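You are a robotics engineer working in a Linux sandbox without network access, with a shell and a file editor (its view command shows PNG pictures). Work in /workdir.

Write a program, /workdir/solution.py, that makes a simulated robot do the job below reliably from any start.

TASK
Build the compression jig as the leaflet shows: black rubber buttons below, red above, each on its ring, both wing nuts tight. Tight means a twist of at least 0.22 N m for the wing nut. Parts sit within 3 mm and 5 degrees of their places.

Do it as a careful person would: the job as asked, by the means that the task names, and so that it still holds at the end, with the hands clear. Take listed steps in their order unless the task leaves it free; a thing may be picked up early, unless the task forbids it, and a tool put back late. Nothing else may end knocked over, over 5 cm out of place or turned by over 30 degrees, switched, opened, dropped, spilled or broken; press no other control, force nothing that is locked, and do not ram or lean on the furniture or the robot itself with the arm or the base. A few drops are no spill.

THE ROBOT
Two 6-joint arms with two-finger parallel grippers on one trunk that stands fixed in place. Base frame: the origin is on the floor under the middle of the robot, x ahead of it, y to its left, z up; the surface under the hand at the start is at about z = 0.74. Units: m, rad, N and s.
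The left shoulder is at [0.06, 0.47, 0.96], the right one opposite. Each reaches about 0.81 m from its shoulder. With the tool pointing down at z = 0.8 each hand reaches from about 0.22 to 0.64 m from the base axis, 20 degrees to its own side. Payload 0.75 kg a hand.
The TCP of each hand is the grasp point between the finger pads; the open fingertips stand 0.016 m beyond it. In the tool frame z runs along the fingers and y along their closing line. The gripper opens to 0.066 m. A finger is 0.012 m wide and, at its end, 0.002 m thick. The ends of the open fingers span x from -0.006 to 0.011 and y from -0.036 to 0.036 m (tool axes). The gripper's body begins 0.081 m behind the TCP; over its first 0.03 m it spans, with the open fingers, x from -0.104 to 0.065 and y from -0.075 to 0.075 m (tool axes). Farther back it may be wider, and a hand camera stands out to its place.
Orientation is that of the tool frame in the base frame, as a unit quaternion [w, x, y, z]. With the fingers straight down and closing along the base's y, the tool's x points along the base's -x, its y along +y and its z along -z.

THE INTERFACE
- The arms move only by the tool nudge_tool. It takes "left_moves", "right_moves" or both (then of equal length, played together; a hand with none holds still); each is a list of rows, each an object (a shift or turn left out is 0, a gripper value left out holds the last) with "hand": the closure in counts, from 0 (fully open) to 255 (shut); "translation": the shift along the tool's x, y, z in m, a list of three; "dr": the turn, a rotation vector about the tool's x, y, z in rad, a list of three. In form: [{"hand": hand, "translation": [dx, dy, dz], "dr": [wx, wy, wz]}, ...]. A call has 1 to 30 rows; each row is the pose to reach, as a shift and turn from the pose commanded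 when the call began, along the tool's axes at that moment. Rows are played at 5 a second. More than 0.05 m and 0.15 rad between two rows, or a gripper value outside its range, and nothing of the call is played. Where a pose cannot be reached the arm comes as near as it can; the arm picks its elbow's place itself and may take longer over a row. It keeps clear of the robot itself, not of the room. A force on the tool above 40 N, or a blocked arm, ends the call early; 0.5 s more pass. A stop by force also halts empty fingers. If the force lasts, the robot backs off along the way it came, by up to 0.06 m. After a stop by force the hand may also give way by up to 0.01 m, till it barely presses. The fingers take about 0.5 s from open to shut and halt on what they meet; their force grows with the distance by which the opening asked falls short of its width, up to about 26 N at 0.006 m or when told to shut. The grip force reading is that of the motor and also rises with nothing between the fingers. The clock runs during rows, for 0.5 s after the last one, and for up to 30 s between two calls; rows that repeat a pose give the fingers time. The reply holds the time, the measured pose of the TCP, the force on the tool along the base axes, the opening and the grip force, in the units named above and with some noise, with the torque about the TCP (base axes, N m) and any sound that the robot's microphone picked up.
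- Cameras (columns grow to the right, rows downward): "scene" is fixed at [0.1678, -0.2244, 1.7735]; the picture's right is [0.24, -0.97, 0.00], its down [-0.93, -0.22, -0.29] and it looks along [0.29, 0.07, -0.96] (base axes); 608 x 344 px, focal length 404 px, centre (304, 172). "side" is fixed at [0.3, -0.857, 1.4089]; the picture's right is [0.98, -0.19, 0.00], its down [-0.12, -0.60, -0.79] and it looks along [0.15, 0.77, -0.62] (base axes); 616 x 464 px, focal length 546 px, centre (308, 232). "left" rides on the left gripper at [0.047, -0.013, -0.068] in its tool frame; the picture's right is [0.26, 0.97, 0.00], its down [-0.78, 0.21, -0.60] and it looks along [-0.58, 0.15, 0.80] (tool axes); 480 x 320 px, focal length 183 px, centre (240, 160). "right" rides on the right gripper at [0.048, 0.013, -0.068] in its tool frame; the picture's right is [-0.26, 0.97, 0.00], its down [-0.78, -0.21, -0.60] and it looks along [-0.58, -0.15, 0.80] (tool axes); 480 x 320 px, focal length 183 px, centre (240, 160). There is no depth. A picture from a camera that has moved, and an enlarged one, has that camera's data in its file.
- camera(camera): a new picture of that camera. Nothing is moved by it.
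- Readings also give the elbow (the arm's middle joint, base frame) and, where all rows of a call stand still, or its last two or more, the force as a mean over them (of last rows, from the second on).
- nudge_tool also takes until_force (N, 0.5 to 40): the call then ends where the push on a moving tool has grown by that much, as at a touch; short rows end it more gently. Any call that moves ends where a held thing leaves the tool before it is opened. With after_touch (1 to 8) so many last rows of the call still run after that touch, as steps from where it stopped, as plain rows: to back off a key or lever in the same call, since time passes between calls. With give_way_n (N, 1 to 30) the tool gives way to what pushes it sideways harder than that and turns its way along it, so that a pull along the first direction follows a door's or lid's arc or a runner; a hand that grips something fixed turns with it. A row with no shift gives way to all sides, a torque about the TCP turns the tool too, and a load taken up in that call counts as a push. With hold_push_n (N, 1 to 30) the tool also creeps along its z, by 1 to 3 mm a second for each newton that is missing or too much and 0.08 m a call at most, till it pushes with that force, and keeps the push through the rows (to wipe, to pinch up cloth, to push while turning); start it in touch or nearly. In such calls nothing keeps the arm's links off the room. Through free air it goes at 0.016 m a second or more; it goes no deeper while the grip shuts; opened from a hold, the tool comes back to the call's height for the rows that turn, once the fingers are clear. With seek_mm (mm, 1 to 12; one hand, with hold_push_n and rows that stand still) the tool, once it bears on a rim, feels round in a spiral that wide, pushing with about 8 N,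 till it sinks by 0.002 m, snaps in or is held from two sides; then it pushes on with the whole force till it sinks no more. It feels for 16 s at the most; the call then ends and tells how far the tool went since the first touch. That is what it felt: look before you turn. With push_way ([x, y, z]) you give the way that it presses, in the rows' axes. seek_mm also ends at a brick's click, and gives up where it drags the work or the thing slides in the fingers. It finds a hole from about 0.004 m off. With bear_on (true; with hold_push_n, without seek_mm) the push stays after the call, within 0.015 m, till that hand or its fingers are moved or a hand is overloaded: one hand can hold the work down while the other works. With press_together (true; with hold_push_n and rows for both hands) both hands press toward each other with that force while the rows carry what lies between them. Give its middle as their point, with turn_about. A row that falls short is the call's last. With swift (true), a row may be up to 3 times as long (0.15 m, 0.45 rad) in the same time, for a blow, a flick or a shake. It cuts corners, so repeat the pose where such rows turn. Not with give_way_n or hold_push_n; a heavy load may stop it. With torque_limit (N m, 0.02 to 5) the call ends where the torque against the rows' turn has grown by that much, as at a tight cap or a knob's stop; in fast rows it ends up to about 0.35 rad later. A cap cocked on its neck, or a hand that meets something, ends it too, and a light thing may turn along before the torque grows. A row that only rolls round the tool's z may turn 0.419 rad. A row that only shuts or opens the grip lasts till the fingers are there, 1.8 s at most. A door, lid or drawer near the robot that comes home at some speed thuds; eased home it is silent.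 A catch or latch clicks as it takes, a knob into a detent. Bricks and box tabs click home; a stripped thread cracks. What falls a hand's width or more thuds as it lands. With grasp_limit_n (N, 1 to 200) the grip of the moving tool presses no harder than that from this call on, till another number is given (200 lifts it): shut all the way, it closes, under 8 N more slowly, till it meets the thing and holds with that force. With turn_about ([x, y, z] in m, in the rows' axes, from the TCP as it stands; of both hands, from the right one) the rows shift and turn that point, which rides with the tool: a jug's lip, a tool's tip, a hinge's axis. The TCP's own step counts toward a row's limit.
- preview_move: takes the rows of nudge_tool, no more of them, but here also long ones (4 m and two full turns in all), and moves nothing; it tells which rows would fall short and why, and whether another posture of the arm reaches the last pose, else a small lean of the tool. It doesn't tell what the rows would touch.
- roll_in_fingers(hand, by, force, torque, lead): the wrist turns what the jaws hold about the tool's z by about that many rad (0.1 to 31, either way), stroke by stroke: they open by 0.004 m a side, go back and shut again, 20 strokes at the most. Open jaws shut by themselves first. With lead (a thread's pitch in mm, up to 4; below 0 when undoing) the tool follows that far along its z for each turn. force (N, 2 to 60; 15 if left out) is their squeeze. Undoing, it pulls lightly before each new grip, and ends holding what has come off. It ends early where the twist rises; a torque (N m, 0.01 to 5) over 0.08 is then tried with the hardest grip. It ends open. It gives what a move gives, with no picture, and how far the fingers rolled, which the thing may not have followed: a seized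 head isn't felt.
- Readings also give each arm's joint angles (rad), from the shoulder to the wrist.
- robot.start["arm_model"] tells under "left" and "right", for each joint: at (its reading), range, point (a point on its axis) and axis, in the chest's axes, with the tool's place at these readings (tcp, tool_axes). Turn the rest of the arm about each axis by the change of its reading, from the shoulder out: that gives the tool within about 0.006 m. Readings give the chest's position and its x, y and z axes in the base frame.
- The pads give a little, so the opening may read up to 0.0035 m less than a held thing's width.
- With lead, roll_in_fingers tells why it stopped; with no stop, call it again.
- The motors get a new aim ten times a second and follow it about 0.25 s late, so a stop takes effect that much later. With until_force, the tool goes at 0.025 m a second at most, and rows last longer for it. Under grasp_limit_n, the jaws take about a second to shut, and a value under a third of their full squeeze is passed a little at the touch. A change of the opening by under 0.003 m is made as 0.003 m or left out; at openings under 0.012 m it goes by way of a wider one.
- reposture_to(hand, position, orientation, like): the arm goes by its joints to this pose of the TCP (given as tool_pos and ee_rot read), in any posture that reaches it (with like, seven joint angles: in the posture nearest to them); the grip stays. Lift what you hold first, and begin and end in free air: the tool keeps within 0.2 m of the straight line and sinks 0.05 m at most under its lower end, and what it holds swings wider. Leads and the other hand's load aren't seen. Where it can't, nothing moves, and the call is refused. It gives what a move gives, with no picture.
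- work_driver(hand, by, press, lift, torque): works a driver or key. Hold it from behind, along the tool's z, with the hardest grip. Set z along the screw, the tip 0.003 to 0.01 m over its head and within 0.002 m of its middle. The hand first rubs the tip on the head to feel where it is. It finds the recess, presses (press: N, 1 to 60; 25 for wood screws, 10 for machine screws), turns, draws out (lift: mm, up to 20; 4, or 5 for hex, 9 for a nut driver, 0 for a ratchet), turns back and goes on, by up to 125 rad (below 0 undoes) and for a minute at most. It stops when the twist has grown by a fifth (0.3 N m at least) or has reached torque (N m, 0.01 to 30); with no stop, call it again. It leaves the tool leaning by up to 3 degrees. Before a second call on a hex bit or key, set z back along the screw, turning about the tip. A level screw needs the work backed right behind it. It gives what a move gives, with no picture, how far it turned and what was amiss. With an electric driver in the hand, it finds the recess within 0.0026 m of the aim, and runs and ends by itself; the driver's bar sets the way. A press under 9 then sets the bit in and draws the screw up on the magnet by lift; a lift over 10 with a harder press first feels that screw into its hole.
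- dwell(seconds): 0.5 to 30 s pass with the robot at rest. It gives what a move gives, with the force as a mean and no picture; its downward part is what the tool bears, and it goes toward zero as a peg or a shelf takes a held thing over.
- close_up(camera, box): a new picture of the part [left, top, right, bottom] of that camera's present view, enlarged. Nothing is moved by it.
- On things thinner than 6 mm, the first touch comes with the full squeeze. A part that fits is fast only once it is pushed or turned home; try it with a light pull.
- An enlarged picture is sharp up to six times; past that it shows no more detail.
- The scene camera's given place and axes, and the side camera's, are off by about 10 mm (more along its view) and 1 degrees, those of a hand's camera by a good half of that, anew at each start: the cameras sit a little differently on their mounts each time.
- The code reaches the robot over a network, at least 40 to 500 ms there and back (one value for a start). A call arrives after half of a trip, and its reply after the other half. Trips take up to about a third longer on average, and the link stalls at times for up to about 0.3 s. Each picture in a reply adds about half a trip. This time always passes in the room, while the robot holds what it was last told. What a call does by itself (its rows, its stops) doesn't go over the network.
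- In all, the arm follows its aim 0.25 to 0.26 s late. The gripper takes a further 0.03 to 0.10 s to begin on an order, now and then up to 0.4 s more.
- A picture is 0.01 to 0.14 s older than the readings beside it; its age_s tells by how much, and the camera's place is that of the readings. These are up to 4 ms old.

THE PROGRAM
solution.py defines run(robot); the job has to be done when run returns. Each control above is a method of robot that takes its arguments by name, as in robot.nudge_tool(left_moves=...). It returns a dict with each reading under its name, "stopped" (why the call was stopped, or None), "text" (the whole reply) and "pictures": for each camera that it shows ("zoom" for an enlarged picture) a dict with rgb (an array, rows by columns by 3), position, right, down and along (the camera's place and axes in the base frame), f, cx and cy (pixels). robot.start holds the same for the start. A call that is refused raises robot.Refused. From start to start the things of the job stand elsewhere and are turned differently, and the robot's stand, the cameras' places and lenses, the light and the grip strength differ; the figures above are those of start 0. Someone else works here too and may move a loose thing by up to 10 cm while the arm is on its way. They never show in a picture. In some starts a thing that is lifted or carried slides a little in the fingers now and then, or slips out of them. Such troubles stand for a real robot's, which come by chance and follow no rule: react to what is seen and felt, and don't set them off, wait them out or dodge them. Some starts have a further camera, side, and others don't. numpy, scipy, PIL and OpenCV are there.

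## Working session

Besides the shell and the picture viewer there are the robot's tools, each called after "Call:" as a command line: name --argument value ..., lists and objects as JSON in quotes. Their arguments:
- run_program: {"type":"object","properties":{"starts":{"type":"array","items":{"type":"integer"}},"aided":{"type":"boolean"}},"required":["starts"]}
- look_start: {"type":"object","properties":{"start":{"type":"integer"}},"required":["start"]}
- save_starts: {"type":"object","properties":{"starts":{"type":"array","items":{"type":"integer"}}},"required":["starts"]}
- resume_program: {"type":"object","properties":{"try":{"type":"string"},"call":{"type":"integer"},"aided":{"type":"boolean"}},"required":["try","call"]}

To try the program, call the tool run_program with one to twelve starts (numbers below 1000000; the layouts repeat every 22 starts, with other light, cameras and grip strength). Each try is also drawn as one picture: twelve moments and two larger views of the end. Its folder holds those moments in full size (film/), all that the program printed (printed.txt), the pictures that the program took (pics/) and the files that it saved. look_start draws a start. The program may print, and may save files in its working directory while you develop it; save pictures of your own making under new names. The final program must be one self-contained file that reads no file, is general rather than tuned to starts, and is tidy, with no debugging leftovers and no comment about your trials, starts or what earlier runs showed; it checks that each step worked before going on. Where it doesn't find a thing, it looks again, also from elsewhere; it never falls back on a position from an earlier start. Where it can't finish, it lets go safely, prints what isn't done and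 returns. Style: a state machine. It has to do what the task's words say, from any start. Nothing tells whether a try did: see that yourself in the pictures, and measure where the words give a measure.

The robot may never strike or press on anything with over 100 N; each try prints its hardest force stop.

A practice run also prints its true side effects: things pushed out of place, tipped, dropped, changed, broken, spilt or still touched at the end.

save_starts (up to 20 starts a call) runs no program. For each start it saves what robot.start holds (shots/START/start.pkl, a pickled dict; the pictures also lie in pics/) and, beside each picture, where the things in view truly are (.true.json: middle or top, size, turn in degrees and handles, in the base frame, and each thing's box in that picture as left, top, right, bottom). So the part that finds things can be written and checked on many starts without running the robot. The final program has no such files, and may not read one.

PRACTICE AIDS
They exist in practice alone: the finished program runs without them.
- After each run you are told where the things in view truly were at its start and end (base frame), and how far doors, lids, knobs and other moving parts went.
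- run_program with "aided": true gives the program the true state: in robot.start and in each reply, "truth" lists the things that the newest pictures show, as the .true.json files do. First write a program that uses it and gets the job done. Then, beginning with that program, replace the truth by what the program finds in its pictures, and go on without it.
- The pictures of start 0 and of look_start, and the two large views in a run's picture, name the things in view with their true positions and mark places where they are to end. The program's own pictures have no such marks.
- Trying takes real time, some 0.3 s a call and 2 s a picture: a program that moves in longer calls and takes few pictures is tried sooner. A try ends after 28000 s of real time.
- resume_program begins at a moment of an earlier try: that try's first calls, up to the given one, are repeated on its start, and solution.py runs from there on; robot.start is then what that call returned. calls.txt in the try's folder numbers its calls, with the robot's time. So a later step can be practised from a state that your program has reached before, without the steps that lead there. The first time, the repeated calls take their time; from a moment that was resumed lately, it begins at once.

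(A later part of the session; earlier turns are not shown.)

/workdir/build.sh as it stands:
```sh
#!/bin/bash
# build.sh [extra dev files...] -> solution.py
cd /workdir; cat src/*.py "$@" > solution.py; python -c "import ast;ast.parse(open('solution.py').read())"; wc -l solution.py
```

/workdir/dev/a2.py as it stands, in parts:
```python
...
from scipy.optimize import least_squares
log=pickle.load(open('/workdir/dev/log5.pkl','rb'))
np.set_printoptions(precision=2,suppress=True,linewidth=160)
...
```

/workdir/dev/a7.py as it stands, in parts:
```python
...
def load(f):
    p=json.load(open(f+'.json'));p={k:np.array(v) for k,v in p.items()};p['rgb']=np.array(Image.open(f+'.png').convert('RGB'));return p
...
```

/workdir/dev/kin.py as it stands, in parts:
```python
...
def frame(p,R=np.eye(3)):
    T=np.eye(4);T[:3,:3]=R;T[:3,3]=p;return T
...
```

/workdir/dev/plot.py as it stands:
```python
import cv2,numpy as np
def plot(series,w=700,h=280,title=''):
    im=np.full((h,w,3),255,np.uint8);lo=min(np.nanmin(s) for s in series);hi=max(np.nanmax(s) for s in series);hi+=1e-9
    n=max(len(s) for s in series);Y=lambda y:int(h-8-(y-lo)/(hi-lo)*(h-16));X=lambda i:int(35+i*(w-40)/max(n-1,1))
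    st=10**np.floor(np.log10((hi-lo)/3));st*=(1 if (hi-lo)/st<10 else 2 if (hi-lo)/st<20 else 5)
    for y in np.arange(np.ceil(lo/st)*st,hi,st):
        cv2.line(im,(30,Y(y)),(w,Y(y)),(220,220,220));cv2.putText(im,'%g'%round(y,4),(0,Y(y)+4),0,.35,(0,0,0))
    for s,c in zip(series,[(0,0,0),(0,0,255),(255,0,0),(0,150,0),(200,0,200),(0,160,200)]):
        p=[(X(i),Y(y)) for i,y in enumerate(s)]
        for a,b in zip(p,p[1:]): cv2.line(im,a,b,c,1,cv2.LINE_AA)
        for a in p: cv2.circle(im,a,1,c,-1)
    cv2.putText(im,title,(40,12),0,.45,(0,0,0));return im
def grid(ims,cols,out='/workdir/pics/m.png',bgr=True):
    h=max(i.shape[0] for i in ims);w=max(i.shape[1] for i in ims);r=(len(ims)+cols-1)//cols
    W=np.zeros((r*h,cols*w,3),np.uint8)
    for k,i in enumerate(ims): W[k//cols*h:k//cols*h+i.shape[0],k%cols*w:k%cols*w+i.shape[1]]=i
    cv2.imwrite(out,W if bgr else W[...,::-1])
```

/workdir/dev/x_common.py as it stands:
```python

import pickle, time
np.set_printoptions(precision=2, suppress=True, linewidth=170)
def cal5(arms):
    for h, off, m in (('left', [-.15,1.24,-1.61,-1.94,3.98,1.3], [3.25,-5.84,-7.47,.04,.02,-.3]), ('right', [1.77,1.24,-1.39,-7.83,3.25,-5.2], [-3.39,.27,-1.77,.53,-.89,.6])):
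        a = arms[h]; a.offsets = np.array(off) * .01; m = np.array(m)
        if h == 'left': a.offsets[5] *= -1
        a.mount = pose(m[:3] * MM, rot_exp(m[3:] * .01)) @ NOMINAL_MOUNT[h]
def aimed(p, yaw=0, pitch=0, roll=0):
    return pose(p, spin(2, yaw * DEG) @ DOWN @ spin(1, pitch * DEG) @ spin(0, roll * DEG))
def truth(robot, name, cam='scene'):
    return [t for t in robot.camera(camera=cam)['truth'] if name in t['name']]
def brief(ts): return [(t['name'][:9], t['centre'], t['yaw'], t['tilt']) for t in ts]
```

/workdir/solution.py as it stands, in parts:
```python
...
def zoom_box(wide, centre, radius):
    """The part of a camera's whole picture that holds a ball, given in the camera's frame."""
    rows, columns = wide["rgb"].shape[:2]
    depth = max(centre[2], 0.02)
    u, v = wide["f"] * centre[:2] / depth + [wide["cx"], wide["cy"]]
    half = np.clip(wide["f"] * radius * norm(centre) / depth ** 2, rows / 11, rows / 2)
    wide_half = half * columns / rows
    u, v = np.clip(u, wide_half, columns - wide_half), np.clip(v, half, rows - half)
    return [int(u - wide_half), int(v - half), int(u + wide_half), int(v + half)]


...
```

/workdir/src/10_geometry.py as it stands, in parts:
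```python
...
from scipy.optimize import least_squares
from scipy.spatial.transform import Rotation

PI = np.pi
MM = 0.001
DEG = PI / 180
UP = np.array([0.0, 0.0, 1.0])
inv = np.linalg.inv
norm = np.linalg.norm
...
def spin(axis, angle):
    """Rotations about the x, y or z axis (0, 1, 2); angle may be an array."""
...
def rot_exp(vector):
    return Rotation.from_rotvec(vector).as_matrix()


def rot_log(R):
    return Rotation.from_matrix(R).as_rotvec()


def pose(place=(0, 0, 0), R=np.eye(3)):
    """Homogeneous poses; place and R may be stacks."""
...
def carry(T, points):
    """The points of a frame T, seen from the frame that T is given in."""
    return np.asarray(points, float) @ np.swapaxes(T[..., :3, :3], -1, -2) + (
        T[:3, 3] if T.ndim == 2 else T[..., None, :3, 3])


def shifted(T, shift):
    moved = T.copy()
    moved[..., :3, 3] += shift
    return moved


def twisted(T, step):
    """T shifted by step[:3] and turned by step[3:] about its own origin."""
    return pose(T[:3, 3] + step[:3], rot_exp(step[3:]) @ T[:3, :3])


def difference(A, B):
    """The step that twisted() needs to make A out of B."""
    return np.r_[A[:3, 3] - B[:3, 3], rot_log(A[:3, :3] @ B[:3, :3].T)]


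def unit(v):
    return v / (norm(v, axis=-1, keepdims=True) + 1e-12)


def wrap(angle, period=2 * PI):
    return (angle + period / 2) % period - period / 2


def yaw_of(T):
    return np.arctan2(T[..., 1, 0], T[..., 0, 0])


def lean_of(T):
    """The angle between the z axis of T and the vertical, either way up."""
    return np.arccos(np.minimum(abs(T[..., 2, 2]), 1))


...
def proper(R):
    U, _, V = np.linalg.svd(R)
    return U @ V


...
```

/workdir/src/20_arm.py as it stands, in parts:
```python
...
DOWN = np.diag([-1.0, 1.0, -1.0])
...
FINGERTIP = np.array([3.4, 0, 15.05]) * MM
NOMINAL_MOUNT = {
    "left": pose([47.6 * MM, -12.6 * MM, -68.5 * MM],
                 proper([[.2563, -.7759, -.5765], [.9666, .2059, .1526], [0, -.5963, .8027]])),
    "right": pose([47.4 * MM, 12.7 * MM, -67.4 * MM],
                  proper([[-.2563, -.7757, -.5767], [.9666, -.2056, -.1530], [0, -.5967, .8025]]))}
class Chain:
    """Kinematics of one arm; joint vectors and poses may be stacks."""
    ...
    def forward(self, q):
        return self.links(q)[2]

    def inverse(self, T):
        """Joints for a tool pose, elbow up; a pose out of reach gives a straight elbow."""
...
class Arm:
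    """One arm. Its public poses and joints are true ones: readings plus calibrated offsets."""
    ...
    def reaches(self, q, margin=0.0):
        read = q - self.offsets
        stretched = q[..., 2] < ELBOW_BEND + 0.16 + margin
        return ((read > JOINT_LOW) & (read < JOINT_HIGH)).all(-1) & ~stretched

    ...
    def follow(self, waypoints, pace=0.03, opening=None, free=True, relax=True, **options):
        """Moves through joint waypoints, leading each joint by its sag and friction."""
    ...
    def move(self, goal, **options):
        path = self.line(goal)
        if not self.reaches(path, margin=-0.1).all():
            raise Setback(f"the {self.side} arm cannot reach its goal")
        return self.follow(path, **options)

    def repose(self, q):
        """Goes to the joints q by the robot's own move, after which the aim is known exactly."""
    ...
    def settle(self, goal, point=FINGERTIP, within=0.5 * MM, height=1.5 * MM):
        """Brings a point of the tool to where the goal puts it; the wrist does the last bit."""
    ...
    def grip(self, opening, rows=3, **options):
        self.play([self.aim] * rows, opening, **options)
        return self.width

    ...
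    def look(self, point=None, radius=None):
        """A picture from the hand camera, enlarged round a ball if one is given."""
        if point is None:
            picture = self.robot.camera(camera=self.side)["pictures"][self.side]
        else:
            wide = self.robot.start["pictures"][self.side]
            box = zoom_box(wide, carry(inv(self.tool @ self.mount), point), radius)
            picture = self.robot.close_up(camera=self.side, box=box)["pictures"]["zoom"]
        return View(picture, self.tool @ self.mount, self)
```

View /workdir/pics/m.png

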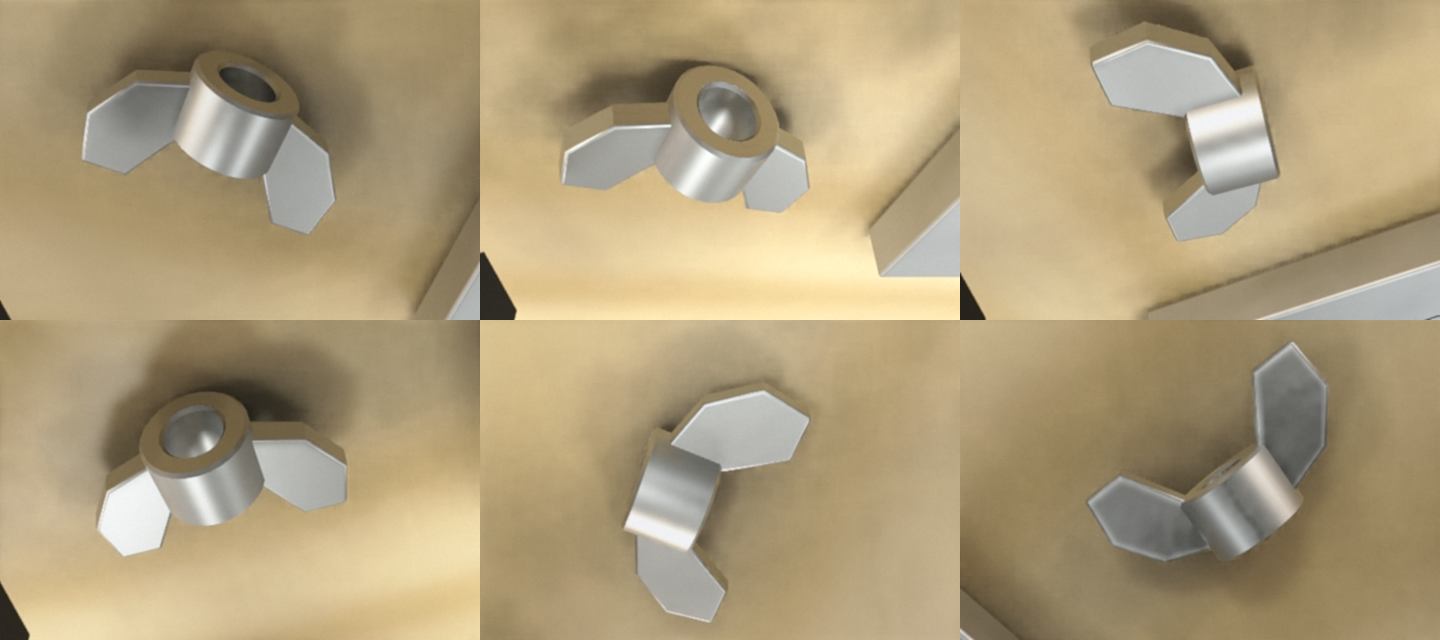

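```bash
cd /workdir; cat > src/30_view.py <<'E'


# ---------------------------------------------------------------- shapes

SKIN = 0.12 * MM


def straight(a, b, spacing):
    """Points and tangents along a straight edge."""
    count = int(norm(b - a) / spacing) + 1
    return np.c_[a + (b - a) * (np.arange(count)[:, None] + 0.5) / count, np.tile(unit(b - a), (count, 1))]


def circle(centre, radius, spacing):
    """Points and tangents round a level circle."""
    count = max(int(2 * PI * radius / spacing), 12)
    R = spin(2, np.arange(count) * 2 * PI / count)
    return np.c_[centre + radius * R[..., 0], R[..., 1]]


class Drum:
    """An upright cylinder, perhaps with a bore."""

    def __init__(self, radius, low, high, x=0.0, bore=0.0):
        self.radius, self.low, self.high, self.bore = radius * MM, low * MM, high * MM, bore * MM
        self.foot = np.array([x * MM, 0, 0])
        self.corners = np.vstack([circle(self.foot + UP * z, self.radius, 1)[:, :3] for z in (self.low, self.high)])

    def edges(self, eye, spacing):
        found = [circle(self.foot + UP * z, self.radius, spacing) for z in (self.low, self.high)]
        if self.bore:
            found += [circle(self.foot + UP * z, self.bore, spacing) for z in (self.low, self.high)]
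        to_eye = (eye - self.foot) * [1, 1, 0]
        if norm(to_eye) > self.radius:
            half = np.arccos(self.radius / norm(to_eye))
            for R in spin(2, [half, -half]):
                side = self.foot + self.radius * R @ unit(to_eye)
                found.append(straight(side + UP * self.low, side + UP * self.high, spacing))
        return np.vstack(found)

    def hides(self, eye, points):
        start, rays = eye - self.foot, points - eye + 1e-12
        a, b = (rays[:, :2] ** 2).sum(1), rays[:, :2] @ start[:2]
        root = np.sqrt(np.maximum(b * b - a * (start[:2] @ start[:2] - (self.radius - SKIN) ** 2), 0))
        caps = (np.array([[self.low + SKIN], [self.high - SKIN]]) - start[2]) / rays[:, 2]
        enter = np.maximum(np.maximum((-b - root) / a, caps.min(0)), 0)
        return enter < np.minimum(np.minimum((-b + root) / a, caps.max(0)), 1)


class Block:
    """A convex solid between two polygons with matching corners."""

    def __init__(self, first, second):
        first, second = np.array(first, float) * MM, np.array(second, float) * MM
        self.corners = np.vstack([first, second])
        self.faces = np.unique(ConvexHull(self.corners).equations.round(9), axis=0)
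        self.lines = [pair for a, b in ((first, np.roll(first, 1, 0)), (second, np.roll(second, 1, 0)),
                                        (first, second)) for pair in zip(a, b)]

    @staticmethod
    def box(length, width, low, high):
        corners = np.array([[1, 1], [-1, 1], [-1, -1], [1, -1]]) * [length / 2, width / 2]
        return Block(np.c_[corners, [low] * 4], np.c_[corners, [high] * 4])

    def edges(self, eye, spacing):
        return np.vstack([straight(a, b, spacing) for a, b in self.lines])

    def hides(self, eye, points):
        slope = (points - eye) @ self.faces[:, :3].T + 1e-15
        crossing = -(self.faces[:, :3] @ eye + self.faces[:, 3] + SKIN) / slope
        return np.where(slope < 0, crossing, 0).max(1) < np.where(slope > 0, crossing, 1).min(1).clip(None, 1)


class Shape:
    """Solids, with circles drawn on them (centre, radius, whether a dark line) and loose lines."""

    def __init__(self, solids, circles=(), lines=()):
        self.solids, self.circles, self.lines = solids, circles, lines
        self.corners = np.vstack([s.corners for s in solids] + [np.array(line) for line in lines])
        self.radius = norm(self.corners, axis=1).max()

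    def hides(self, eye, points):
        hidden = np.zeros(len(points), bool)
        for solid in self.solids:
            hidden |= solid.hides(eye, points)
        return hidden

    def outline(self, eye, spacing):
        """Rows of point, tangent and dark-line flag for all the edges that the eye can see."""
        found = [(s.edges(eye, spacing), 0) for s in self.solids]
        found += [(straight(a, b, spacing), 0) for a, b in self.lines]
        found += [(circle(np.array(c) * MM, r * MM, spacing), dark) for c, r, dark in self.circles]
        rows = np.vstack([np.c_[edge, np.full(len(edge), dark)] for edge, dark in found])
        return rows[~self.hides(eye, rows[:, :3])]


def finger_shapes(width):
    """The fingers at this opening: the edges that the hand camera sees, and solids that hide things."""
    lines, solids = [], []
    for mirror in (np.array([1, 1, 1]), np.array([1, -1, 1])):
        y = width / MM / 2 + 0.44
        near, far = np.array([-1.6, y, 15.05]), np.array([8.4, y, 15.05])
        outer = far + [0, 1.6, 0]
        chain = [near + 50 * np.array([-.363, .101, -1]), near, far, outer, outer + 34 * np.array([.191, .462, -1])]
        lines += [(a * mirror * MM, b * mirror * MM) for a, b in zip(chain, chain[1:])]
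        tip = np.array([[-2.3, y - 0.8, 15.6], [9.1, y - 0.8, 15.6], [9.1, y + 2.4, 15.6], [-2.3, y + 2.4, 15.6]])
        root = np.array([[-25, y + 5, -45], [21, y + 5, -45], [21, y + 31, -45], [-25, y + 31, -45]])
        solids.append(Block(tip * mirror, root * mirror))
    return Shape([], lines=lines), Shape(solids)


# ---------------------------------------------------------------- pictures

def zoom_box(wide, centre, radius):
    """The part of a camera's whole picture that holds a ball, given in the camera's frame."""
    rows, columns = wide["rgb"].shape[:2]
    depth = max(centre[2], 0.02)
    u, v = wide["f"] * centre[:2] / depth + [wide["cx"], wide["cy"]]
    half = np.clip(wide["f"] * radius * norm(centre) / depth ** 2, rows / 11, rows / 2)
    wide_half = half * columns / rows
    u, v = np.clip(u, wide_half, columns - wide_half), np.clip(v, half, rows - half)
    return [int(u - wide_half), int(v - half), int(u + wide_half), int(v + half)]


def sample(image, pixels):
    flat = pixels.astype(np.float32).reshape(len(pixels), -1, 2)
    values = cv2.remap(image, flat[..., 0], flat[..., 1], cv2.INTER_LINEAR, borderMode=cv2.BORDER_REPLICATE)
    return values.reshape(pixels.shape[:-1] + image.shape[2:])


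class View:
    """A picture, the pose of its camera and the things (shape, pose) that may hide others in it."""

    def __init__(self, picture, camera, blockers=()):
        self.rgb, self.camera, self.blockers = picture["rgb"], camera, list(blockers)
        self.f, self.centre = picture["f"], np.array([picture["cx"], picture["cy"]]) - 0.5
        self.size = np.array(self.rgb.shape[1::-1])
        self.log = cv2.GaussianBlur(np.log(self.rgb.astype(np.float32) + 25), (0, 0), 0.7)
        self.maps = {}

    @property
    def eye(self):
        return self.camera[:3, 3]

    def pixels(self, points):
        local = (points - self.eye) @ self.camera[:3, :3]
        return local[..., :2] / np.maximum(local[..., 2:], 1e-3) * self.f + self.centre

    def ray(self, pixel):
        return self.camera[:3, :3] @ np.r_[(pixel - self.centre) / self.f, 1]

    def pixel_size(self, point):
        return max((point - self.eye) @ self.camera[:3, 2], 0.03) / self.f

    def inside(self, pixels, border=3):
        return ((pixels > border) & (pixels < self.size - 1 - border)).all(-1)

    def hidden(self, points, others=()):
        hidden = np.zeros(len(points), bool)
        for shape, T in self.blockers + list(others):
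            back = inv(T)
            hidden |= shape.hides(carry(back, self.eye), carry(back, points))
        return hidden

    def outline(self, shape, T, others=(), gap=5):
        """The visible edges of a shape: points on it, their pixels, normals and dark-line flags."""
        spacing = max(gap * self.pixel_size(T[:3, 3]), shape.radius / 40)
        rows = shape.outline(carry(inv(T), self.eye), spacing)
        points = carry(T, rows[:, :3])
        pixels = self.pixels(points)
        along = unit(self.pixels(points + 1e-4 * rows[:, 3:6] @ T[:3, :3].T) - pixels)
        keep = self.inside(pixels) & ~self.hidden(points, others)
        return rows[keep, :3], pixels[keep], (along[:, ::-1] * [1, -1])[keep], rows[keep, 6] > 0

    def nearest_edges(self, pixels, normals, dark, reach):
        """For each pixel the offset along its normal to the best edge nearby, and whether there is one."""
        offsets = np.arange(-2 * np.ceil(reach) - 4, 2 * np.ceil(reach) + 5) / 2
        strip = sample(self.log, pixels[:, None] + normals[:, None] * offsets[:, None])
        grey = strip.mean(-1)
        line = 2 * np.maximum(np.minimum(grey[:, 8:], grey[:, :-8]) - grey[:, 4:-4], 0)
        strength = np.where(dark[:, None], line, norm(strip[:, 6:-2] - strip[:, 2:-6], axis=-1))
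        offsets = offsets[4:-4]
        peaks = np.zeros_like(strength)
        middle = strength[:, 1:-1]
        peaks[:, 1:-1] = middle * (middle >= strength[:, 2:]) * (middle >= strength[:, :-2])
        best = (np.sqrt(peaks) * np.exp(-0.5 * (offsets / (0.8 * reach)) ** 2)).argmax(1)
        top = peaks[np.arange(len(best)), best]
        weights = np.maximum(strength - 0.6 * top[:, None], 0) * (abs(offsets - offsets[best, None]) < 1.6)
        return (weights * offsets).sum(1) / (weights.sum(1) + 1e-9), top > 0.05

    def edge_maps(self, shrink):
        """How much like an edge each place looks, for eight directions of the normal."""
        if shrink not in self.maps:
            small = cv2.GaussianBlur(self.log, (0, 0), 0.4 * shrink)[::shrink, ::shrink]
            dy, dx = np.gradient(small, axis=(0, 1))
            maps = np.array([norm(dx * np.cos(a) + dy * np.sin(a), axis=-1) for a in np.arange(8) * PI / 8])
            maps = np.maximum(maps - 1.2 * np.roll(maps, 4, 0), 0).astype(np.float32)
            self.maps[shrink] = np.array([cv2.GaussianBlur(m / (m + 0.06), (0, 0), 0.7) for m in maps])
        return self.maps[shrink]

    def search(self, shape, guesses, reach, others=(), level=True, shrink=None):
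        """Slides each guessed pose over the picture by up to reach (m); returns (score, pose), best first."""
        size = self.pixel_size(guesses[0][:3, 3])
        shrink = shrink or int(np.clip(shape.radius / size / 22, 1, 4))
        span = int(min(reach / size, 400) / shrink) + 1
        maps = np.pad(self.edge_maps(shrink), ((0, 0), (span, span + 1), (span, span + 1)), constant_values=0.08)
        found = []
        for T in guesses:
            _, pixels, normals, _ = self.outline(shape, T, others, gap=2 * shrink + 1)
            if len(pixels) < 12:
                continue
            bins = np.round(np.arctan2(normals[:, 1], normals[:, 0]) / PI * 8).astype(int) % 8
            votes = sum(maps[k, v:v + 2 * span + 1, u:u + 2 * span + 1]
                        for k, (u, v) in zip(bins, np.round(pixels / shrink).astype(int)))
            v, u = np.unravel_index(votes.argmax(), votes.shape)
            to_thing = T[:3, 3] - self.eye
            ray = self.ray(self.pixels(T[:3, 3]) + shrink * (np.array([u, v]) - span))
            way = UP if level else self.camera[:3, 2]
            if (to_thing @ way) * (ray @ way) > 0:
                found.append((votes.max() / (len(pixels) + 15),
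                              shifted(T, ray * (to_thing @ way) / (ray @ way) - to_thing)))
        return sorted(found, key=lambda entry: -entry[0])


class Fit:
    """The pose at which a shape's edges lie best on the edges in some views.

    sights holds (view, shape, other things); spread says how far (m, rad) the pose may stray from anchor.
    """

    def __init__(self, sights, start, spread, anchor=None, reaches=(8, 5, 3, 2)):
        anchor = start if anchor is None else anchor
        prior = np.diag(1 / np.asarray(spread, float) ** 2)
        self.pose, self.support, self.count, self.information = start, 0.0, 0, np.zeros((6, 6))
        for reach in reaches:
            matches = [m for m in (self.match(*sight, reach) for sight in sights) if m]
            if not matches:
                return
            found = np.concatenate([m[4] for m in matches])
            for _ in range(3):
                miss, J = map(np.concatenate, zip(*[self.misses(*m[:4]) for m in matches]))
                weights = found / (1 + (miss / (0.22 * reach)) ** 2) * min(1, 40 * len(matches) / len(miss)) / 0.16
                self.information = J.T @ (J * weights[:, None])
                pull = J.T @ (weights * miss) + prior @ difference(self.pose, anchor)
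                self.pose = twisted(self.pose, -np.linalg.solve(self.information + prior, pull))
            self.count = len(miss)
            self.support = float(np.mean(found & (abs(miss) < 1.2)))

    def match(self, view, shape, others, reach):
        points, pixels, normals, dark = view.outline(shape, self.pose, others)
        if len(points) < 8:
            return None
        offsets, found = view.nearest_edges(pixels, normals, dark, reach)
        return view, points, pixels + normals * offsets[:, None], normals, found

    def misses(self, view, points, targets, normals):
        arms = points @ self.pose[:3, :3].T
        local = (arms + self.pose[:3, 3] - view.eye) @ view.camera[:3, :3]
        flat = local[:, :2] / local[:, 2:]
        slope = np.c_[normals, -(normals * flat).sum(1)] * view.f / local[:, 2:] @ view.camera[:3, :3].T
        return ((flat * view.f + view.centre - targets) * normals).sum(1), np.c_[slope, np.cross(arms, slope)]
E
sed -i 's/^from scipy.spatial.transform import Rotation/from scipy.spatial import ConvexHull\nfrom scipy.spatial.transform import Rotation/' src/10_geometry.py
cat > dev/lib.py <<'E'
import glob,sys,pickle
sys.path.insert(0,'/workdir/dev')
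for _f in sorted(glob.glob('/workdir/src/*.py')): exec(compile(open(_f).read(),_f,'exec'))
from plot import plot,grid
np.set_printoptions(precision=2,suppress=True,linewidth=170)
def mkview(v): return View(dict(rgb=v[0],f=v[2],cx=v[3][0]+.5,cy=v[3][1]+.5),v[1])
def draw(v,items,s=1.5,others=(),text=None,crop=None):
    im=cv2.resize(v.rgb,None,fx=s,fy=s,interpolation=cv2.INTER_CUBIC).copy()
    for (shape,T),c in zip(items,[(255,0,0),(0,200,0),(0,0,255),(255,0,255)]*9):
        for u in v.outline(shape,T,others,gap=4)[1]: cv2.circle(im,tuple(int(x) for x in (u+.5)*s),1,c,-1)
    if text: cv2.putText(im,text,(4,14),0,.5,(255,0,255),1)
    return im
E
cat > dev/b1.py <<'E'
from lib import *
V=[mkview(v) for v in pickle.load(open('/workdir/runs/008_start5/views.pkl','rb'))]
# top-face corners of the wings, clicked: view 4 and 5
def lift(v,uv,z): r=v.ray(np.array(uv,float));return (v.eye+r*(z-v.eye[2])/r[2])*1e3
for k,pts in((4,[(192,124),(226,85),(285,70),(329,99),(311,135),(241,149),(157,216),(156,252),(190,291),(231,301),(245,272),(214,230)]),(5,[(223,177),(161,155),(128,181),(147,222),(207,239),(248,229),(298,125),(294,54),(331,23),(367,63),(364,127),(333,168)])):
    P=np.array([lift(V[k],p,.7615) for p in pts]);c=(P[3]+P[9])/2;print(((P-[515,-114,760])@spin(2,82*DEG))[:,:2].T)
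E
cd dev; python b1.py
```

```text
[[  3.23  10.47  15.65  14.39   8.54   2.48 -13.05 -19.35 -24.31 -23.46 -17.15 -11.83]
 [  9.3    6.79  -0.1   -7.64  -7.57   1.18   9.27   7.33  -0.45  -7.65  -7.64  -0.01]]
[[  3.61   9.27  15.97  17.71  11.65   5.37 -10.14 -15.39 -21.96 -23.09 -17.84 -10.76]
 [ -0.17  -8.42  -8.38  -1.62   6.14   8.65   0.29  -8.16  -8.4   -0.94   6.29   8.59]]
```

```bash
cd /workdir; cat > dev/b2.py <<'E'
from lib import *
V=[mkview(v) for v in pickle.load(open('/workdir/runs/008_start5/views.pkl','rb'))]
def nut(g):
    P=g[:12].reshape(6,2);t,r,h,b=g[12:]
    return Shape([Drum(r,0,h,bore=b)]+[Block(np.c_[s*P[:,0],[-t]*6,P[:,1]],np.c_[s*P[:,0],[t]*6,P[:,1]]) for s in(1,-1)])
g=np.array([6.5,1,14.9,3.6,20,11,18.9,18.3,12.8,18.3,6.5,9,1.6,7.6,10,4])
S=nut(g);Ts=[]
import time;t0=time.time()
for v in V:
    G=[pose([.515,-.114,.76],spin(2,y*DEG)@spin(0,PI/2)@spin(2,r*DEG))@pose([0,0,-.009]) for y in range(0,360,15) for r in(-17,0,17)]
    f=v.search(S,G,.012);best=max((Fit([(v,S,())],T,[.005,.005,.001,.2,.2,.2],reaches=(12,8,5,3,2,2)) for s,T in f[:3]),key=lambda F:F.support)
    print([round(s,3) for s,T in f[:5]],best.support,best.pose[:3,3]*1e3,best.pose[:3,2],np.degrees(np.arcsin(best.pose[2,0])));Ts.append(best.pose)
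print(time.time()-t0)
def cost(g,Ts):
    S=nut(g);c=0
    for v,T in zip(V,Ts):
        _,px,n,d=v.outline(S,T,gap=2);e=norm(sample(v.log,px+n)-sample(v.log,px-n),axis=-1);c+=np.mean(e/(e+.25))
    return c
for it in range(8):
    for j in range(16):
        c=[]
        for d in(-.4,-.15,0,.15,.4):
            gg=g.copy();gg[j]+=d*(1 if it<5 else .4);c.append((cost(gg,Ts),tuple(gg)))
        g=np.array(max(c)[1])
    S=nut(g);F=[Fit([(v,S,())],T,[.005,.005,.0005,.2,.2,.2],anchor=pose([T[0,3],T[1,3],.76],T[:3,:3])) for v,T in zip(V,Ts)];Ts=[f.pose for f in F]
    print(g,np.array([f.support for f in F]))
for T in Ts: print(T[:3,3]*1e3,T[:3,2],np.degrees(np.arcsin(T[2,0])))
grid([draw(v,[(S,T)],1) for v,T in zip(V,Ts)][:6],3,bgr=False)
E
cd dev; python b2.py
```

```text
[np.float32(0.346), np.float32(0.332), np.float32(0.332), np.float32(0.327), np.float32(0.287)] 0.58 [ 503.05 -116.23  761.11] [ 0.98 -0.19  0.09] -2.2509240950596627
[np.float32(0.28), np.float32(0.278), np.float32(0.277), np.float32(0.274), np.float32(0.272)] 0.49271137026239065 [ 503.92 -116.01  760.77] [ 0.98 -0.19  0.02] -0.12365036625426892
[np.float32(0.317), np.float32(0.306), np.float32(0.293), np.float32(0.291), np.float32(0.277)] 0.5643939393939394 [ 503.43 -118.77  762.88] [ 0.98 -0.17  0.05] -2.3033711644192123
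[np.float32(0.313), np.float32(0.311), np.float32(0.301), np.float32(0.297), np.float32(0.296)] 0.5887573964497042 [ 502.77 -116.11  760.84] [ 0.99 -0.14  0.03] 0.5890782890388883
[np.float32(0.332), np.float32(0.326), np.float32(0.319), np.float32(0.316), np.float32(0.315)] 0.5155038759689923 [ 503.15 -116.79  761.09] [ 0.99 -0.1   0.07] 7.780040854520592
[np.float32(0.379), np.float32(0.344), np.float32(0.34), np.float32(0.333), np.float32(0.32)] 0.5705128205128205 [ 504.34 -115.33  759.88] [ 0.98 -0.18  0.02] 18.68048302459875
[np.float32(0.398), np.float32(0.384), np.float32(0.34), np.float32(0.329), np.float32(0.326)] 0.693950177935943 [ 504.26 -115.47  759.2 ] [ 0.99 -0.15 -0.03] 8.77319550094449
1.1962275505065918
[ 6.35  1.15 15.05  3.75 20.   10.85 18.9  18.3  12.65 18.45  6.5   9.    1.75  7.6  10.    4.15] [0.61 0.66 0.61 0.66 0.63 0.6  0.77]
[ 6.75  1.15 15.05  3.9  20.15 10.85 18.9  18.3  12.5  18.45  6.35  9.    1.75  7.75 10.    4.15] [0.65 0.73 0.6  0.76 0.62 0.58 0.72]
[ 6.35  1.15 15.05  3.9  20.15 10.85 19.05 18.45 12.5  18.45  6.2   9.    1.75  7.9  10.    4.15] [0.74 0.74 0.6  0.77 0.67 0.63 0.76]
[ 5.95  1.15 15.05  3.9  20.15 11.   19.05 18.6  12.5  18.45  6.2   9.    1.75  8.05 10.    4.15] [0.74 0.72 0.65 0.77 0.6  0.62 0.77]
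[ 5.95  1.3  15.05  3.9  20.15 11.   19.05 18.6  12.5  18.6   6.2   9.    1.9   8.05 10.    4.3 ] [0.76 0.73 0.65 0.8  0.61 0.61 0.73]
[ 5.95  1.36 14.89  3.96 20.21 11.   19.05 18.6  12.44 18.6   6.2   8.94  1.84  8.05 10.    4.36] [0.72 0.77 0.69 0.8  0.67 0.6  0.7 ]
[ 6.11  1.36 14.89  4.02 20.21 11.06 19.11 18.66 12.38 18.6   6.2   9.    1.84  8.11 10.06  4.36] [0.73 0.77 0.69 0.81 0.74 0.62 0.7 ]
[ 6.05  1.36 14.83  4.08 20.21 11.06 19.11 18.72 12.38 18.66  6.2   9.06  1.9   8.11 10.06  4.42] [0.74 0.77 0.72 0.82 0.79 0.62 0.69]
[ 503.07 -116.49  760.09] [ 0.99 -0.16  0.04] -1.10891209498569
[ 503.26 -116.69  760.77] [ 0.99 -0.16  0.02] -0.7861476386526338
[ 503.35 -117.67  761.27] [ 0.99 -0.14  0.01] -1.0576509878242955
[ 502.81 -116.33  760.2 ] [ 0.99 -0.14  0.02] 1.119928466435539
[ 502.95 -115.96  761.57] [ 0.99 -0.13  0.04] 2.953286810806576
[ 504.04 -116.05  760.09] [ 0.99 -0.13  0.03] 15.56164151921789
[ 504.14 -115.81  760.16] [ 0.99 -0.14 -0.02] 0.4197302379137618
```

View /workdir/pics/m.png

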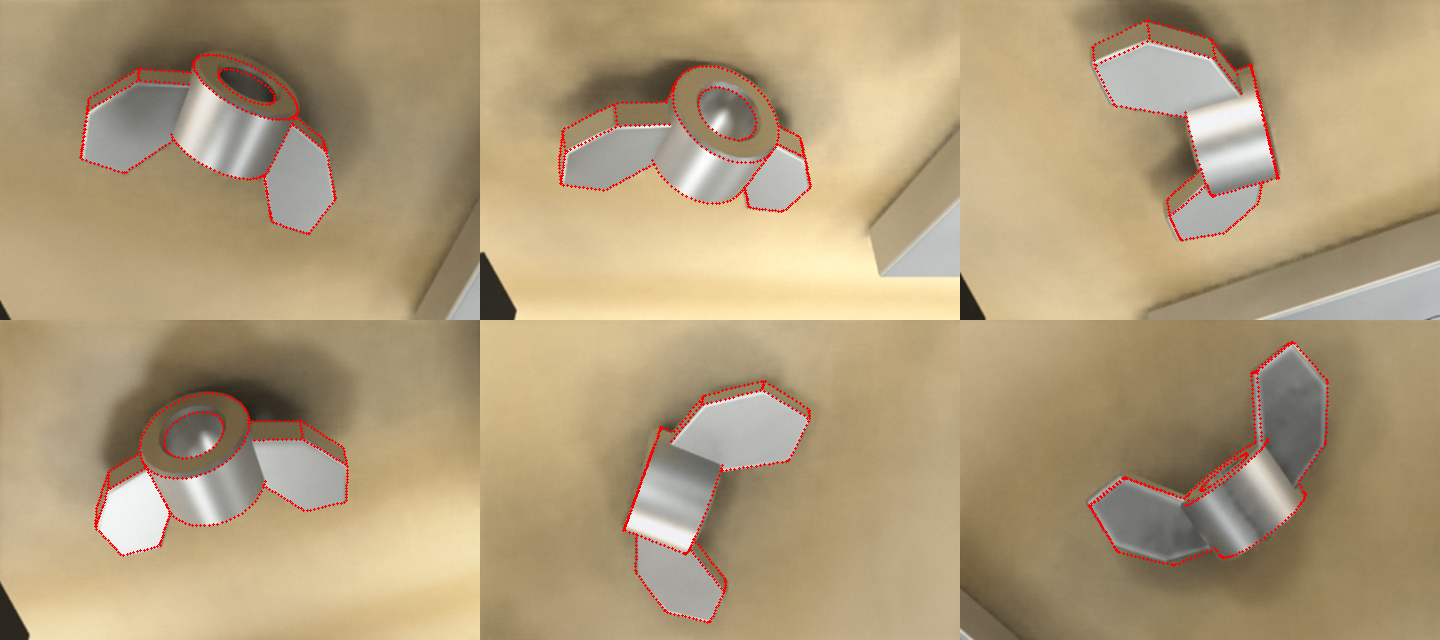

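```bash
cd /workdir; cat > dev/b3.py <<'E'
from lib import *
log=pickle.load(open('/workdir/dev/log5.pkl','rb'))
print(log[0].keys())
V=[]
for e in log:
    h=e['h'];v=View(e['zoom'],inv(e['T']));v.blockers=[(finger_shapes(.066)[1],v.camera@inv(NOMINAL_MOUNT[h]))];v.e=e;V.append(v)
def base(g):
    L,W,H,sx,sr,sh,tr,th,rs,rr=g
    return Shape([Block.box(L,W,-H,0)]+[Drum(sr,0,sh,x=s*sx) for s in(1,-1)],[((k*rs,0,0),rr,1) for k in(-1,0,1)]+[((s*sx,0,th),tr,0) for s in(1,-1)])
g=np.array([189,69.5,11.5,70,4,64,3,65,36,15.6]);Ts=[np.eye(4)]*len(V)
def cost(g,Ts):
    S=base(g);c=0
    for v,T in zip(V,Ts):
        _,px,n,d=v.outline(S,T,gap=2);e=norm(sample(v.log,px+n)-sample(v.log,px-n),axis=-1)
        l=2*np.maximum(np.minimum(sample(v.log,px+2*n).mean(-1),sample(v.log,px-2*n).mean(-1))-sample(v.log,px).mean(-1),0);e=np.where(d,l,e);c+=np.mean(e/(e+.25))
    return c
for it in range(7):
    S=base(g);F=[Fit([(v,S,())],T,[.005]*3+[.05]*3,reaches=(4,3,2)) for v,T in zip(V,Ts)];Ts=[f.pose for f in F]
    print(g,np.percentile([f.support for f in F],[0,50,100]))
    for j in (0,1,2,4,5,6,7,8,9):
        c=[]
        for d in(-.4,-.15,0,.15,.4):
            gg=g.copy();gg[j]+=d*(1 if it<3 else .3);c.append((cost(gg,Ts),tuple(gg)))
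        g=np.array(max(c)[1])
# scale from kinematics
for h in('left','right'):
    c=Chain(h);L=[(c.inverse(pose(v.e['zoom']['position'],proper(np.array([v.e['zoom'][k] for k in('right','down','along')]).T))@inv(NOMINAL_MOUNT[h])),inv(v.camera)@T) for v,T in zip(V,Ts) if v.e['h']==h]
    def res(x):
        B=pose([.453+x[0]*MM,-.033+x[1]*MM,.764],spin(2,(1+x[2])*DEG));out=[]
        for q,T in L:
            P=inv(c.forward(q+np.r_[x[3:8],0]*.01)@pose(x[8:11]*MM,rot_exp(x[11:14]*.01))@NOMINAL_MOUNT[h])@B
            out+=list((P[:3,3]-T[:3,3]*(1+x[14]*.01))*1e3)+list(rot_log(P[:3,:3]@T[:3,:3].T)/DEG*3)
        return np.r_[out,x[:3]*2,x[3:]*.05]
    s=least_squares(res,np.zeros(15),loss='soft_l1');print(h,s.x,s.fun[:6*len(L)].reshape(-1,6).std(0))
    print(s.fun[:6*len(L)].reshape(-1,6).T.round(1))
near=sorted(range(len(V)),key=lambda i:norm(V[i].eye)/V[i].f)
grid([draw(V[i],[(S,Ts[i])],1.5) for i in near[:2]],2,bgr=False)
E
cd dev; python b3.py
```

```text
dict_keys(['h', 'cmd', 'r', 'full', 'zoom', 'T', 'inl'])
[189.   69.5  11.5  70.    4.   64.    3.   65.   36.   15.6] [0.77 0.92 1.  ]
[189.    69.5   11.65  70.     4.    63.85   3.    65.15  36.    15.6 ] [0.77 0.92 1.  ]
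[189.    69.5   11.8   70.     4.    63.85   3.    65.15  36.    15.6 ] [0.78 0.92 1.  ]
[189.    69.5   11.8   70.     4.    63.85   3.    65.15  36.    15.6 ] [0.78 0.92 1.  ]
[189.    69.45  11.85  70.     3.96  63.85   2.96  65.11  36.05  15.64] [0.78 0.92 1.  ]
[189.    69.45  11.89  70.     3.91  63.85   2.96  65.11  36.05  15.64] [0.79 0.92 1.  ]
[189.04  69.45  11.89  70.     3.91  63.9    2.96  65.06  36.05  15.64] [0.78 0.92 1.  ]
left [-0.59  1.15  0.21 -0.19  1.11 -1.44 -1.86  3.86  3.74 -5.32 -8.32  0.36  0.08  1.1   0.87] [0.41 0.5  0.47 0.67 0.88 0.39]
[[-0.4  0.2  0.5 -0.2 -0.3 -0.6  0.1 -0.2 -0.3 -0.  -0.3 -0.7  1.1  0.3  0.1  0.2 -0.7  0.2  0.1  0.3  0.4  0.2]
 [ 0.4 -0.7 -1.1  0.   0.5 -0.   0.2 -0.5  0.1  0.2  0.1 -0.1  0.8 -1.3 -0.1 -0.1  0.2 -0.2  0.7 -0.  -0.1  0.3]
 [-0.1 -0.8 -0.1  0.1  0.2 -0.5  0.   0.5 -0.4  0.3  0.  -0.3 -0.8  0.8 -0.8  0.4  0.9 -0.3  0.2  0.5  0.2 -0. ]
 [ 0.1 -0.5 -0.1  0.4  0.3  0.2  0.5 -1.2  1.  -0.9  0.3 -0.  -1.3 -0.7  0.4 -0.2 -0.9  1.3 -0.6  0.4  0.2  0.3]
 [-0.7  1.7 -0.5 -0.2  0.2  1.  -0.4 -1.   0.4  0.3 -1.   0.9  2.1 -0.3  0.8 -0.1 -1.8 -0.7  0.   0.2 -0.3  0. ]
 [-0.1  0.4 -0.3 -0.3  0.8  0.3  0.5 -0.6 -0.3  0.  -0.2  0.6 -0.3 -0.6  0.5  0.1 -0.6  0.1  0.1  0.3 -0.3 -0.2]]
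right [-1.19 -2.5  -0.15  1.78  1.33 -1.35 -8.07  3.42 -1.74  0.63 -4.66  0.43 -0.93 -4.48  2.3 ] [0.56 0.44 0.78 0.69 0.63 0.38]
[[-1.5 -0.3  0.4  0.4  0.7  0.3  0.1 -0.2 -1.   0.3 -0.3  0.2 -0.  -1.   0.3  0.1  0.5 -0.3 -0.3  0.2  0.9 -0.3]
 [ 0.5 -0.1 -0.1 -0.1  0.8 -0.2 -0.3  0.3 -0.  -0.9 -0.6  0.2  0.   0.2 -0.4  0.  -0.  -0.4 -0.  -0.4  0.9  0.8]
 [ 1.8  0.1  0.7  0.5 -0.5 -0.4  0.9 -1.1  0.7  0.5  0.2  0.4 -0.9 -0.8 -0.9 -0.6 -0.1  1.3 -1.3  0.2 -0.2 -0.3]
 [ 0.9  0.9 -0.2 -0.6  0.5 -0.3 -0.6  0.7 -0.2 -0.5 -0.1 -0.4  0.3 -0.5  0.7 -0.2 -0.5 -1.6 -0.1 -0.1  0.6  1.7]
 [ 1.  -0.7 -0.2  0.3 -1.2 -0.4  0.2  0.1 -0.1 -0.2  0.3  0.6 -0.  -0.3  1.   0.6  0.5  0.5 -0.5  0.2 -1.5 -0.4]
 [ 0.1 -0.3  0.3 -0.3 -0.3  0.4  0.4 -0.  -0.   0.3 -0.2 -0.3 -0.6 -0.  -0.2  0.3 -0.   1.  -0.7  0.5 -0.3 -0.2]]
```

View /workdir/pics/m.png

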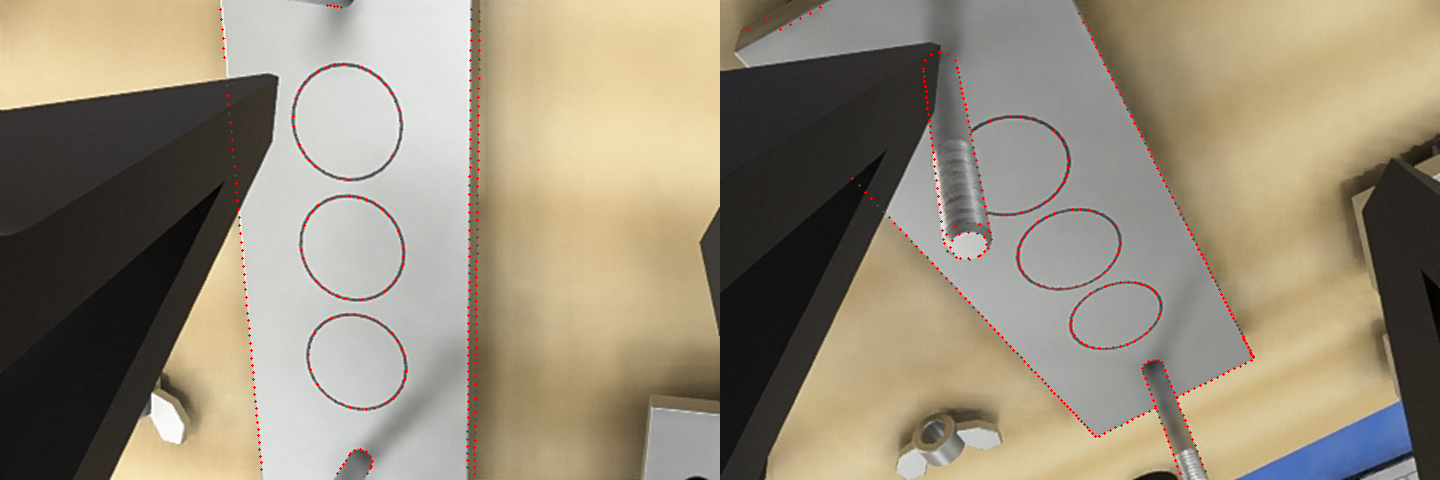

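```bash
cd /workdir; cat > src/40_parts.py <<'E'


# ---------------------------------------------------------------- the parts (sizes in mm)

STUD_X, STUD_TOP, RING_X = 70, 65, 36
RINGS = (-RING_X, 0, RING_X)
WING = np.array([[6, -8.7], [14.7, -6], [20, 1], [18.9, 8.5], [12.3, 8.5], [6.2, -1]])


def wing(side):
    return Block(*[np.c_[side * WING[:, 0], [y] * 6, WING[:, 1]] for y in (-1.85, 1.85)])


SHAPES = {
    "base": Shape([Block.box(189, 69.5, -11.9, 0)] + [Drum(3.95, 0, STUD_TOP - 1.1, x) for x in (-STUD_X, STUD_X)],
                  [((x, 0, 0), 15.6, 1) for x in RINGS] + [((x, 0, STUD_TOP), 3, 0) for x in (-STUD_X, STUD_X)]),
    "plate": Shape([Block.box(169.3, 49.5, -4, 4)],
                   [((x, 0, 4), 15.6, 1) for x in RINGS] + [((x, 0, 4), 4.7, 0) for x in (-STUD_X, STUD_X)]),
    "spacer": Shape([Drum(11, -4.6, 4.6, bore=4.9)]),
    "washer": Shape([Drum(11.5, -2, 2, bore=4.4)]),
    "black": Shape([Drum(14.5, -6.25, 6.25)]),
    "red": Shape([Drum(14.5, -6.25, 6.25)]),
    "nut": Shape([Drum(8, -10, 0, bore=4.4), wing(1), wing(-1)])}
E
python - <<'E'
s=open('/workdir/src/20_arm.py').read()
s=s.replace("        return View(picture, self.tool @ self.mount, self)","        return View(picture, self.tool @ self.mount, [(finger_shapes(self.width)[1], self.tool)])")
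open('/workdir/src/20_arm.py','w').write(s)
E
cat >> dev/x_common.py <<'E'
N_SHOT = [0]
def shot(v, items, name=''):
    im = v.rgb.copy(); N_SHOT[0] += 1
    for (shape, T), c in zip(items, [(255,0,0),(0,200,0),(0,0,255),(255,0,255)] * 9):
        for u in v.outline(shape, T, gap=6)[1]: im[int(u[1] + .5), int(u[0] + .5)] = c; im[int(u[1] + .5), int(u[0] + 1.5)] = c
    cv2.imwrite('s%03d_%s.png' % (N_SHOT[0], name), im[..., ::-1])
    pickle.dump((v.rgb, v.camera, v.f, v.centre, [b[1] for b in v.blockers], [T for _, T in items]), open('s%03d_%s.pkl' % (N_SHOT[0], name), 'wb'))
def show(T): return '%s z%s yaw %.1f' % (T[:3, 3] * 1e3, T[:3, 2], yaw_of(T) / DEG)
E
cat > dev/x2.py <<'E'
NUT = SHAPES['nut']; BOARD = .752
def find_nut(a, p, upright=False):
    v = a.look(p, .034)
    if upright: G = [pose([p[0], p[1], BOARD + .01], spin(2, y * DEG)) for y in range(0, 180, 12)]
    else: G = [pose([p[0], p[1], BOARD + .008], spin(2, y * DEG) @ spin(0, PI / 2) @ spin(2, r * DEG)) for y in range(0, 360, 15) for r in (-17, 0, 17)]
    F = max((Fit([(v, NUT, ())], T, [.005, .005, .001, .2, .2, .2], reaches=(12, 8, 5, 3, 2, 2)) for s, T in v.search(NUT, G, .02)[:4]), key=lambda F: F.support)
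    shot(v, [(NUT, F.pose)], 'nut'); print('nut', show(F.pose), round(F.support, 2), 'roll', np.arcsin(F.pose[2, 0]) / DEG, brief([t for t in a.robot.camera(camera=a.side)['truth'] if 'wing' in t['name']]))
    return F.pose
def in_hand(a, guess):
    T0 = a.tool @ guess; v = a.look(T0[:3, 3], .026)
    G = [T0 @ pose(R=spin(0, p * DEG) @ spin(2, r * DEG)) for p in (-15, 0, 15) for r in (-17, 0, 17)]
    F = max((Fit([(v, NUT, ())], T, [.003] * 3 + [.2] * 3, reaches=(12, 8, 5, 3, 2, 2)) for s, T in v.search(NUT, G, .005, level=False)[:4]), key=lambda F: F.support)
    H = inv(a.tool) @ F.pose; shot(v, [(NUT, F.pose)], 'held'); print('held', show(H), 'guess', show(guess), round(F.support, 2), a.width)
    return H
def tip_grasp(N, lean):
    u = unit(N[:3, 2] * [1, 1, 0]); yaw = np.arctan2(u[1], u[0]); out = []
    for flip in (0, 1):
        R = spin(2, yaw) @ spin(1, lean * DEG) @ spin(2, PI * flip) @ DOWN
        corners = np.array([[-1.6, 0, 15.05], [8.4, 0, 15.05]]) * MM @ R.T
        c = corners.mean(0) if abs(lean) < 10 else corners[corners[:, 2].argmin()]
        g = carry(N, [0, 0, .002]); out.append(pose(np.r_[g[:2], BOARD + .0012] - c, R))
    return out
def run(robot):
    A = {h: Arm(robot, h) for h in ('left', 'right')}; cal5(A)
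    l, a = A['left'], A['right']
    l.repose(l.chain.inverse(aimed([.25, .55, .98], 20)))
    a.repose(a.chain.inverse(aimed([.42, -.22, .92], 30)))
    def go(T, **k):
        q = a.chain.inverse(T); assert a.reaches(q), q
        a.follow([q])
    def pick(T):
        go(T @ pose([0, 0, -.05])); a.grip(.052, 1); a.move(T @ pose([0, 0, -.012])); a.settle(T @ pose([0, 0, -.012]), within=.0008)
        a.move(T, pace=.006, free=False); print('at', a.miss(T, FINGERTIP) * 1e3); print('w', a.grip(0, 5)); H = inv(a.tool) @ N
        a.move(shifted(a.tool, [0, 0, .03]), pace=.012); return in_hand(a, H)
    def put(T):
        go(shifted(T, [0, 0, .035])); a.move(shifted(T, [0, 0, .006])); a.move(shifted(T, [0, 0, -.004]), pace=.004, free=False); print('put', a.miss(T, FINGERTIP) * 1e3)
        in_hand(a, H); a.grip(.05, 4); a.move(a.tool @ pose([0, 0, -.05]))
    go(aimed([.50, -.125, .82], 0, -10)); N = find_nut(a, np.array([.515, -.114, .76]))
    T = tip_grasp(N, 0)[0]; H = pick(T)
    S = np.array([.46, -.30, BOARD + .008])
    R = spin(2, -140 * DEG) @ T[:3, :3]; T2 = pose(S - R @ H[:3, 3], R); put(T2)
    N = find_nut(a, S)
    T = [T for T in tip_grasp(N, 30) if (T[:3, 0] @ UP) > 0][0]; print(a.chain.inverse(T))
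    if not a.reaches(a.chain.inverse(T)): T = [T for T in tip_grasp(N, 30) if (T[:3, 0] @ UP) < 0][0]
    go(shifted(a.tool, [0, 0, .04])); go(shifted(T, [0, 0, .08])); H = pick(T); go(shifted(T, [0, 0, .08]))
    best = None
    for yaw in range(0, 360, 10):
        R = aimed(S, yaw, -42 if T[2, 0] > 0 else 38)[:3, :3]; Nw = pose(R=R) @ H; low = carry(Nw, NUT.corners)[:, 2].min()
        T2 = pose([S[0] - Nw[0, 3], S[1] - Nw[1, 3], BOARD - low], R); q = a.chain.inverse(T2)
        if a.reaches(q) and (best is None or abs(q - a.q).max() < best[0]): best = (abs(q - a.q).max(), T2)
    T2 = best[1]; print('rest tilt', lean_of(T2 @ H) / DEG, a.chain.inverse(T2)); go(shifted(T2, [0, 0, .08])); put(T2)
    go(aimed(S + [0, 0, .07], 0, 0)); N = find_nut(a, S, True)
    y = wrap(yaw_of(N) / DEG - 90, 180)
    T = aimed([N[0, 3], N[1, 3], BOARD + .003 + .01505], y + 90 - 180 * (y > 0)) @ pose([-.001, 0, 0])
    H = pick(T)
    # base
    B = pose([.453, -.033, .764], spin(2, DEG)); stud = carry(B, [-.07, 0, .065])
    go(shifted(a.tool, [0, 0, .09])); go(aimed(stud + [0, 0, .035], 0))
    H = in_hand(a, H)
    v = a.look(carry(B, [-.03, 0, .02]), .085); v.blockers.append((NUT, a.tool @ H))
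    F = Fit([(v, SHAPES['base'], ())], v.search(SHAPES['base'], [B], .01)[0][1], [.005] * 3 + [.05] * 3); B = F.pose; shot(v, [(SHAPES['base'], B)], 'base'); print('base', show(B), F.support)
    print('DONE')
E
./build.sh dev/x_common.py dev/x2.py
```

```text
736 solution.py
```

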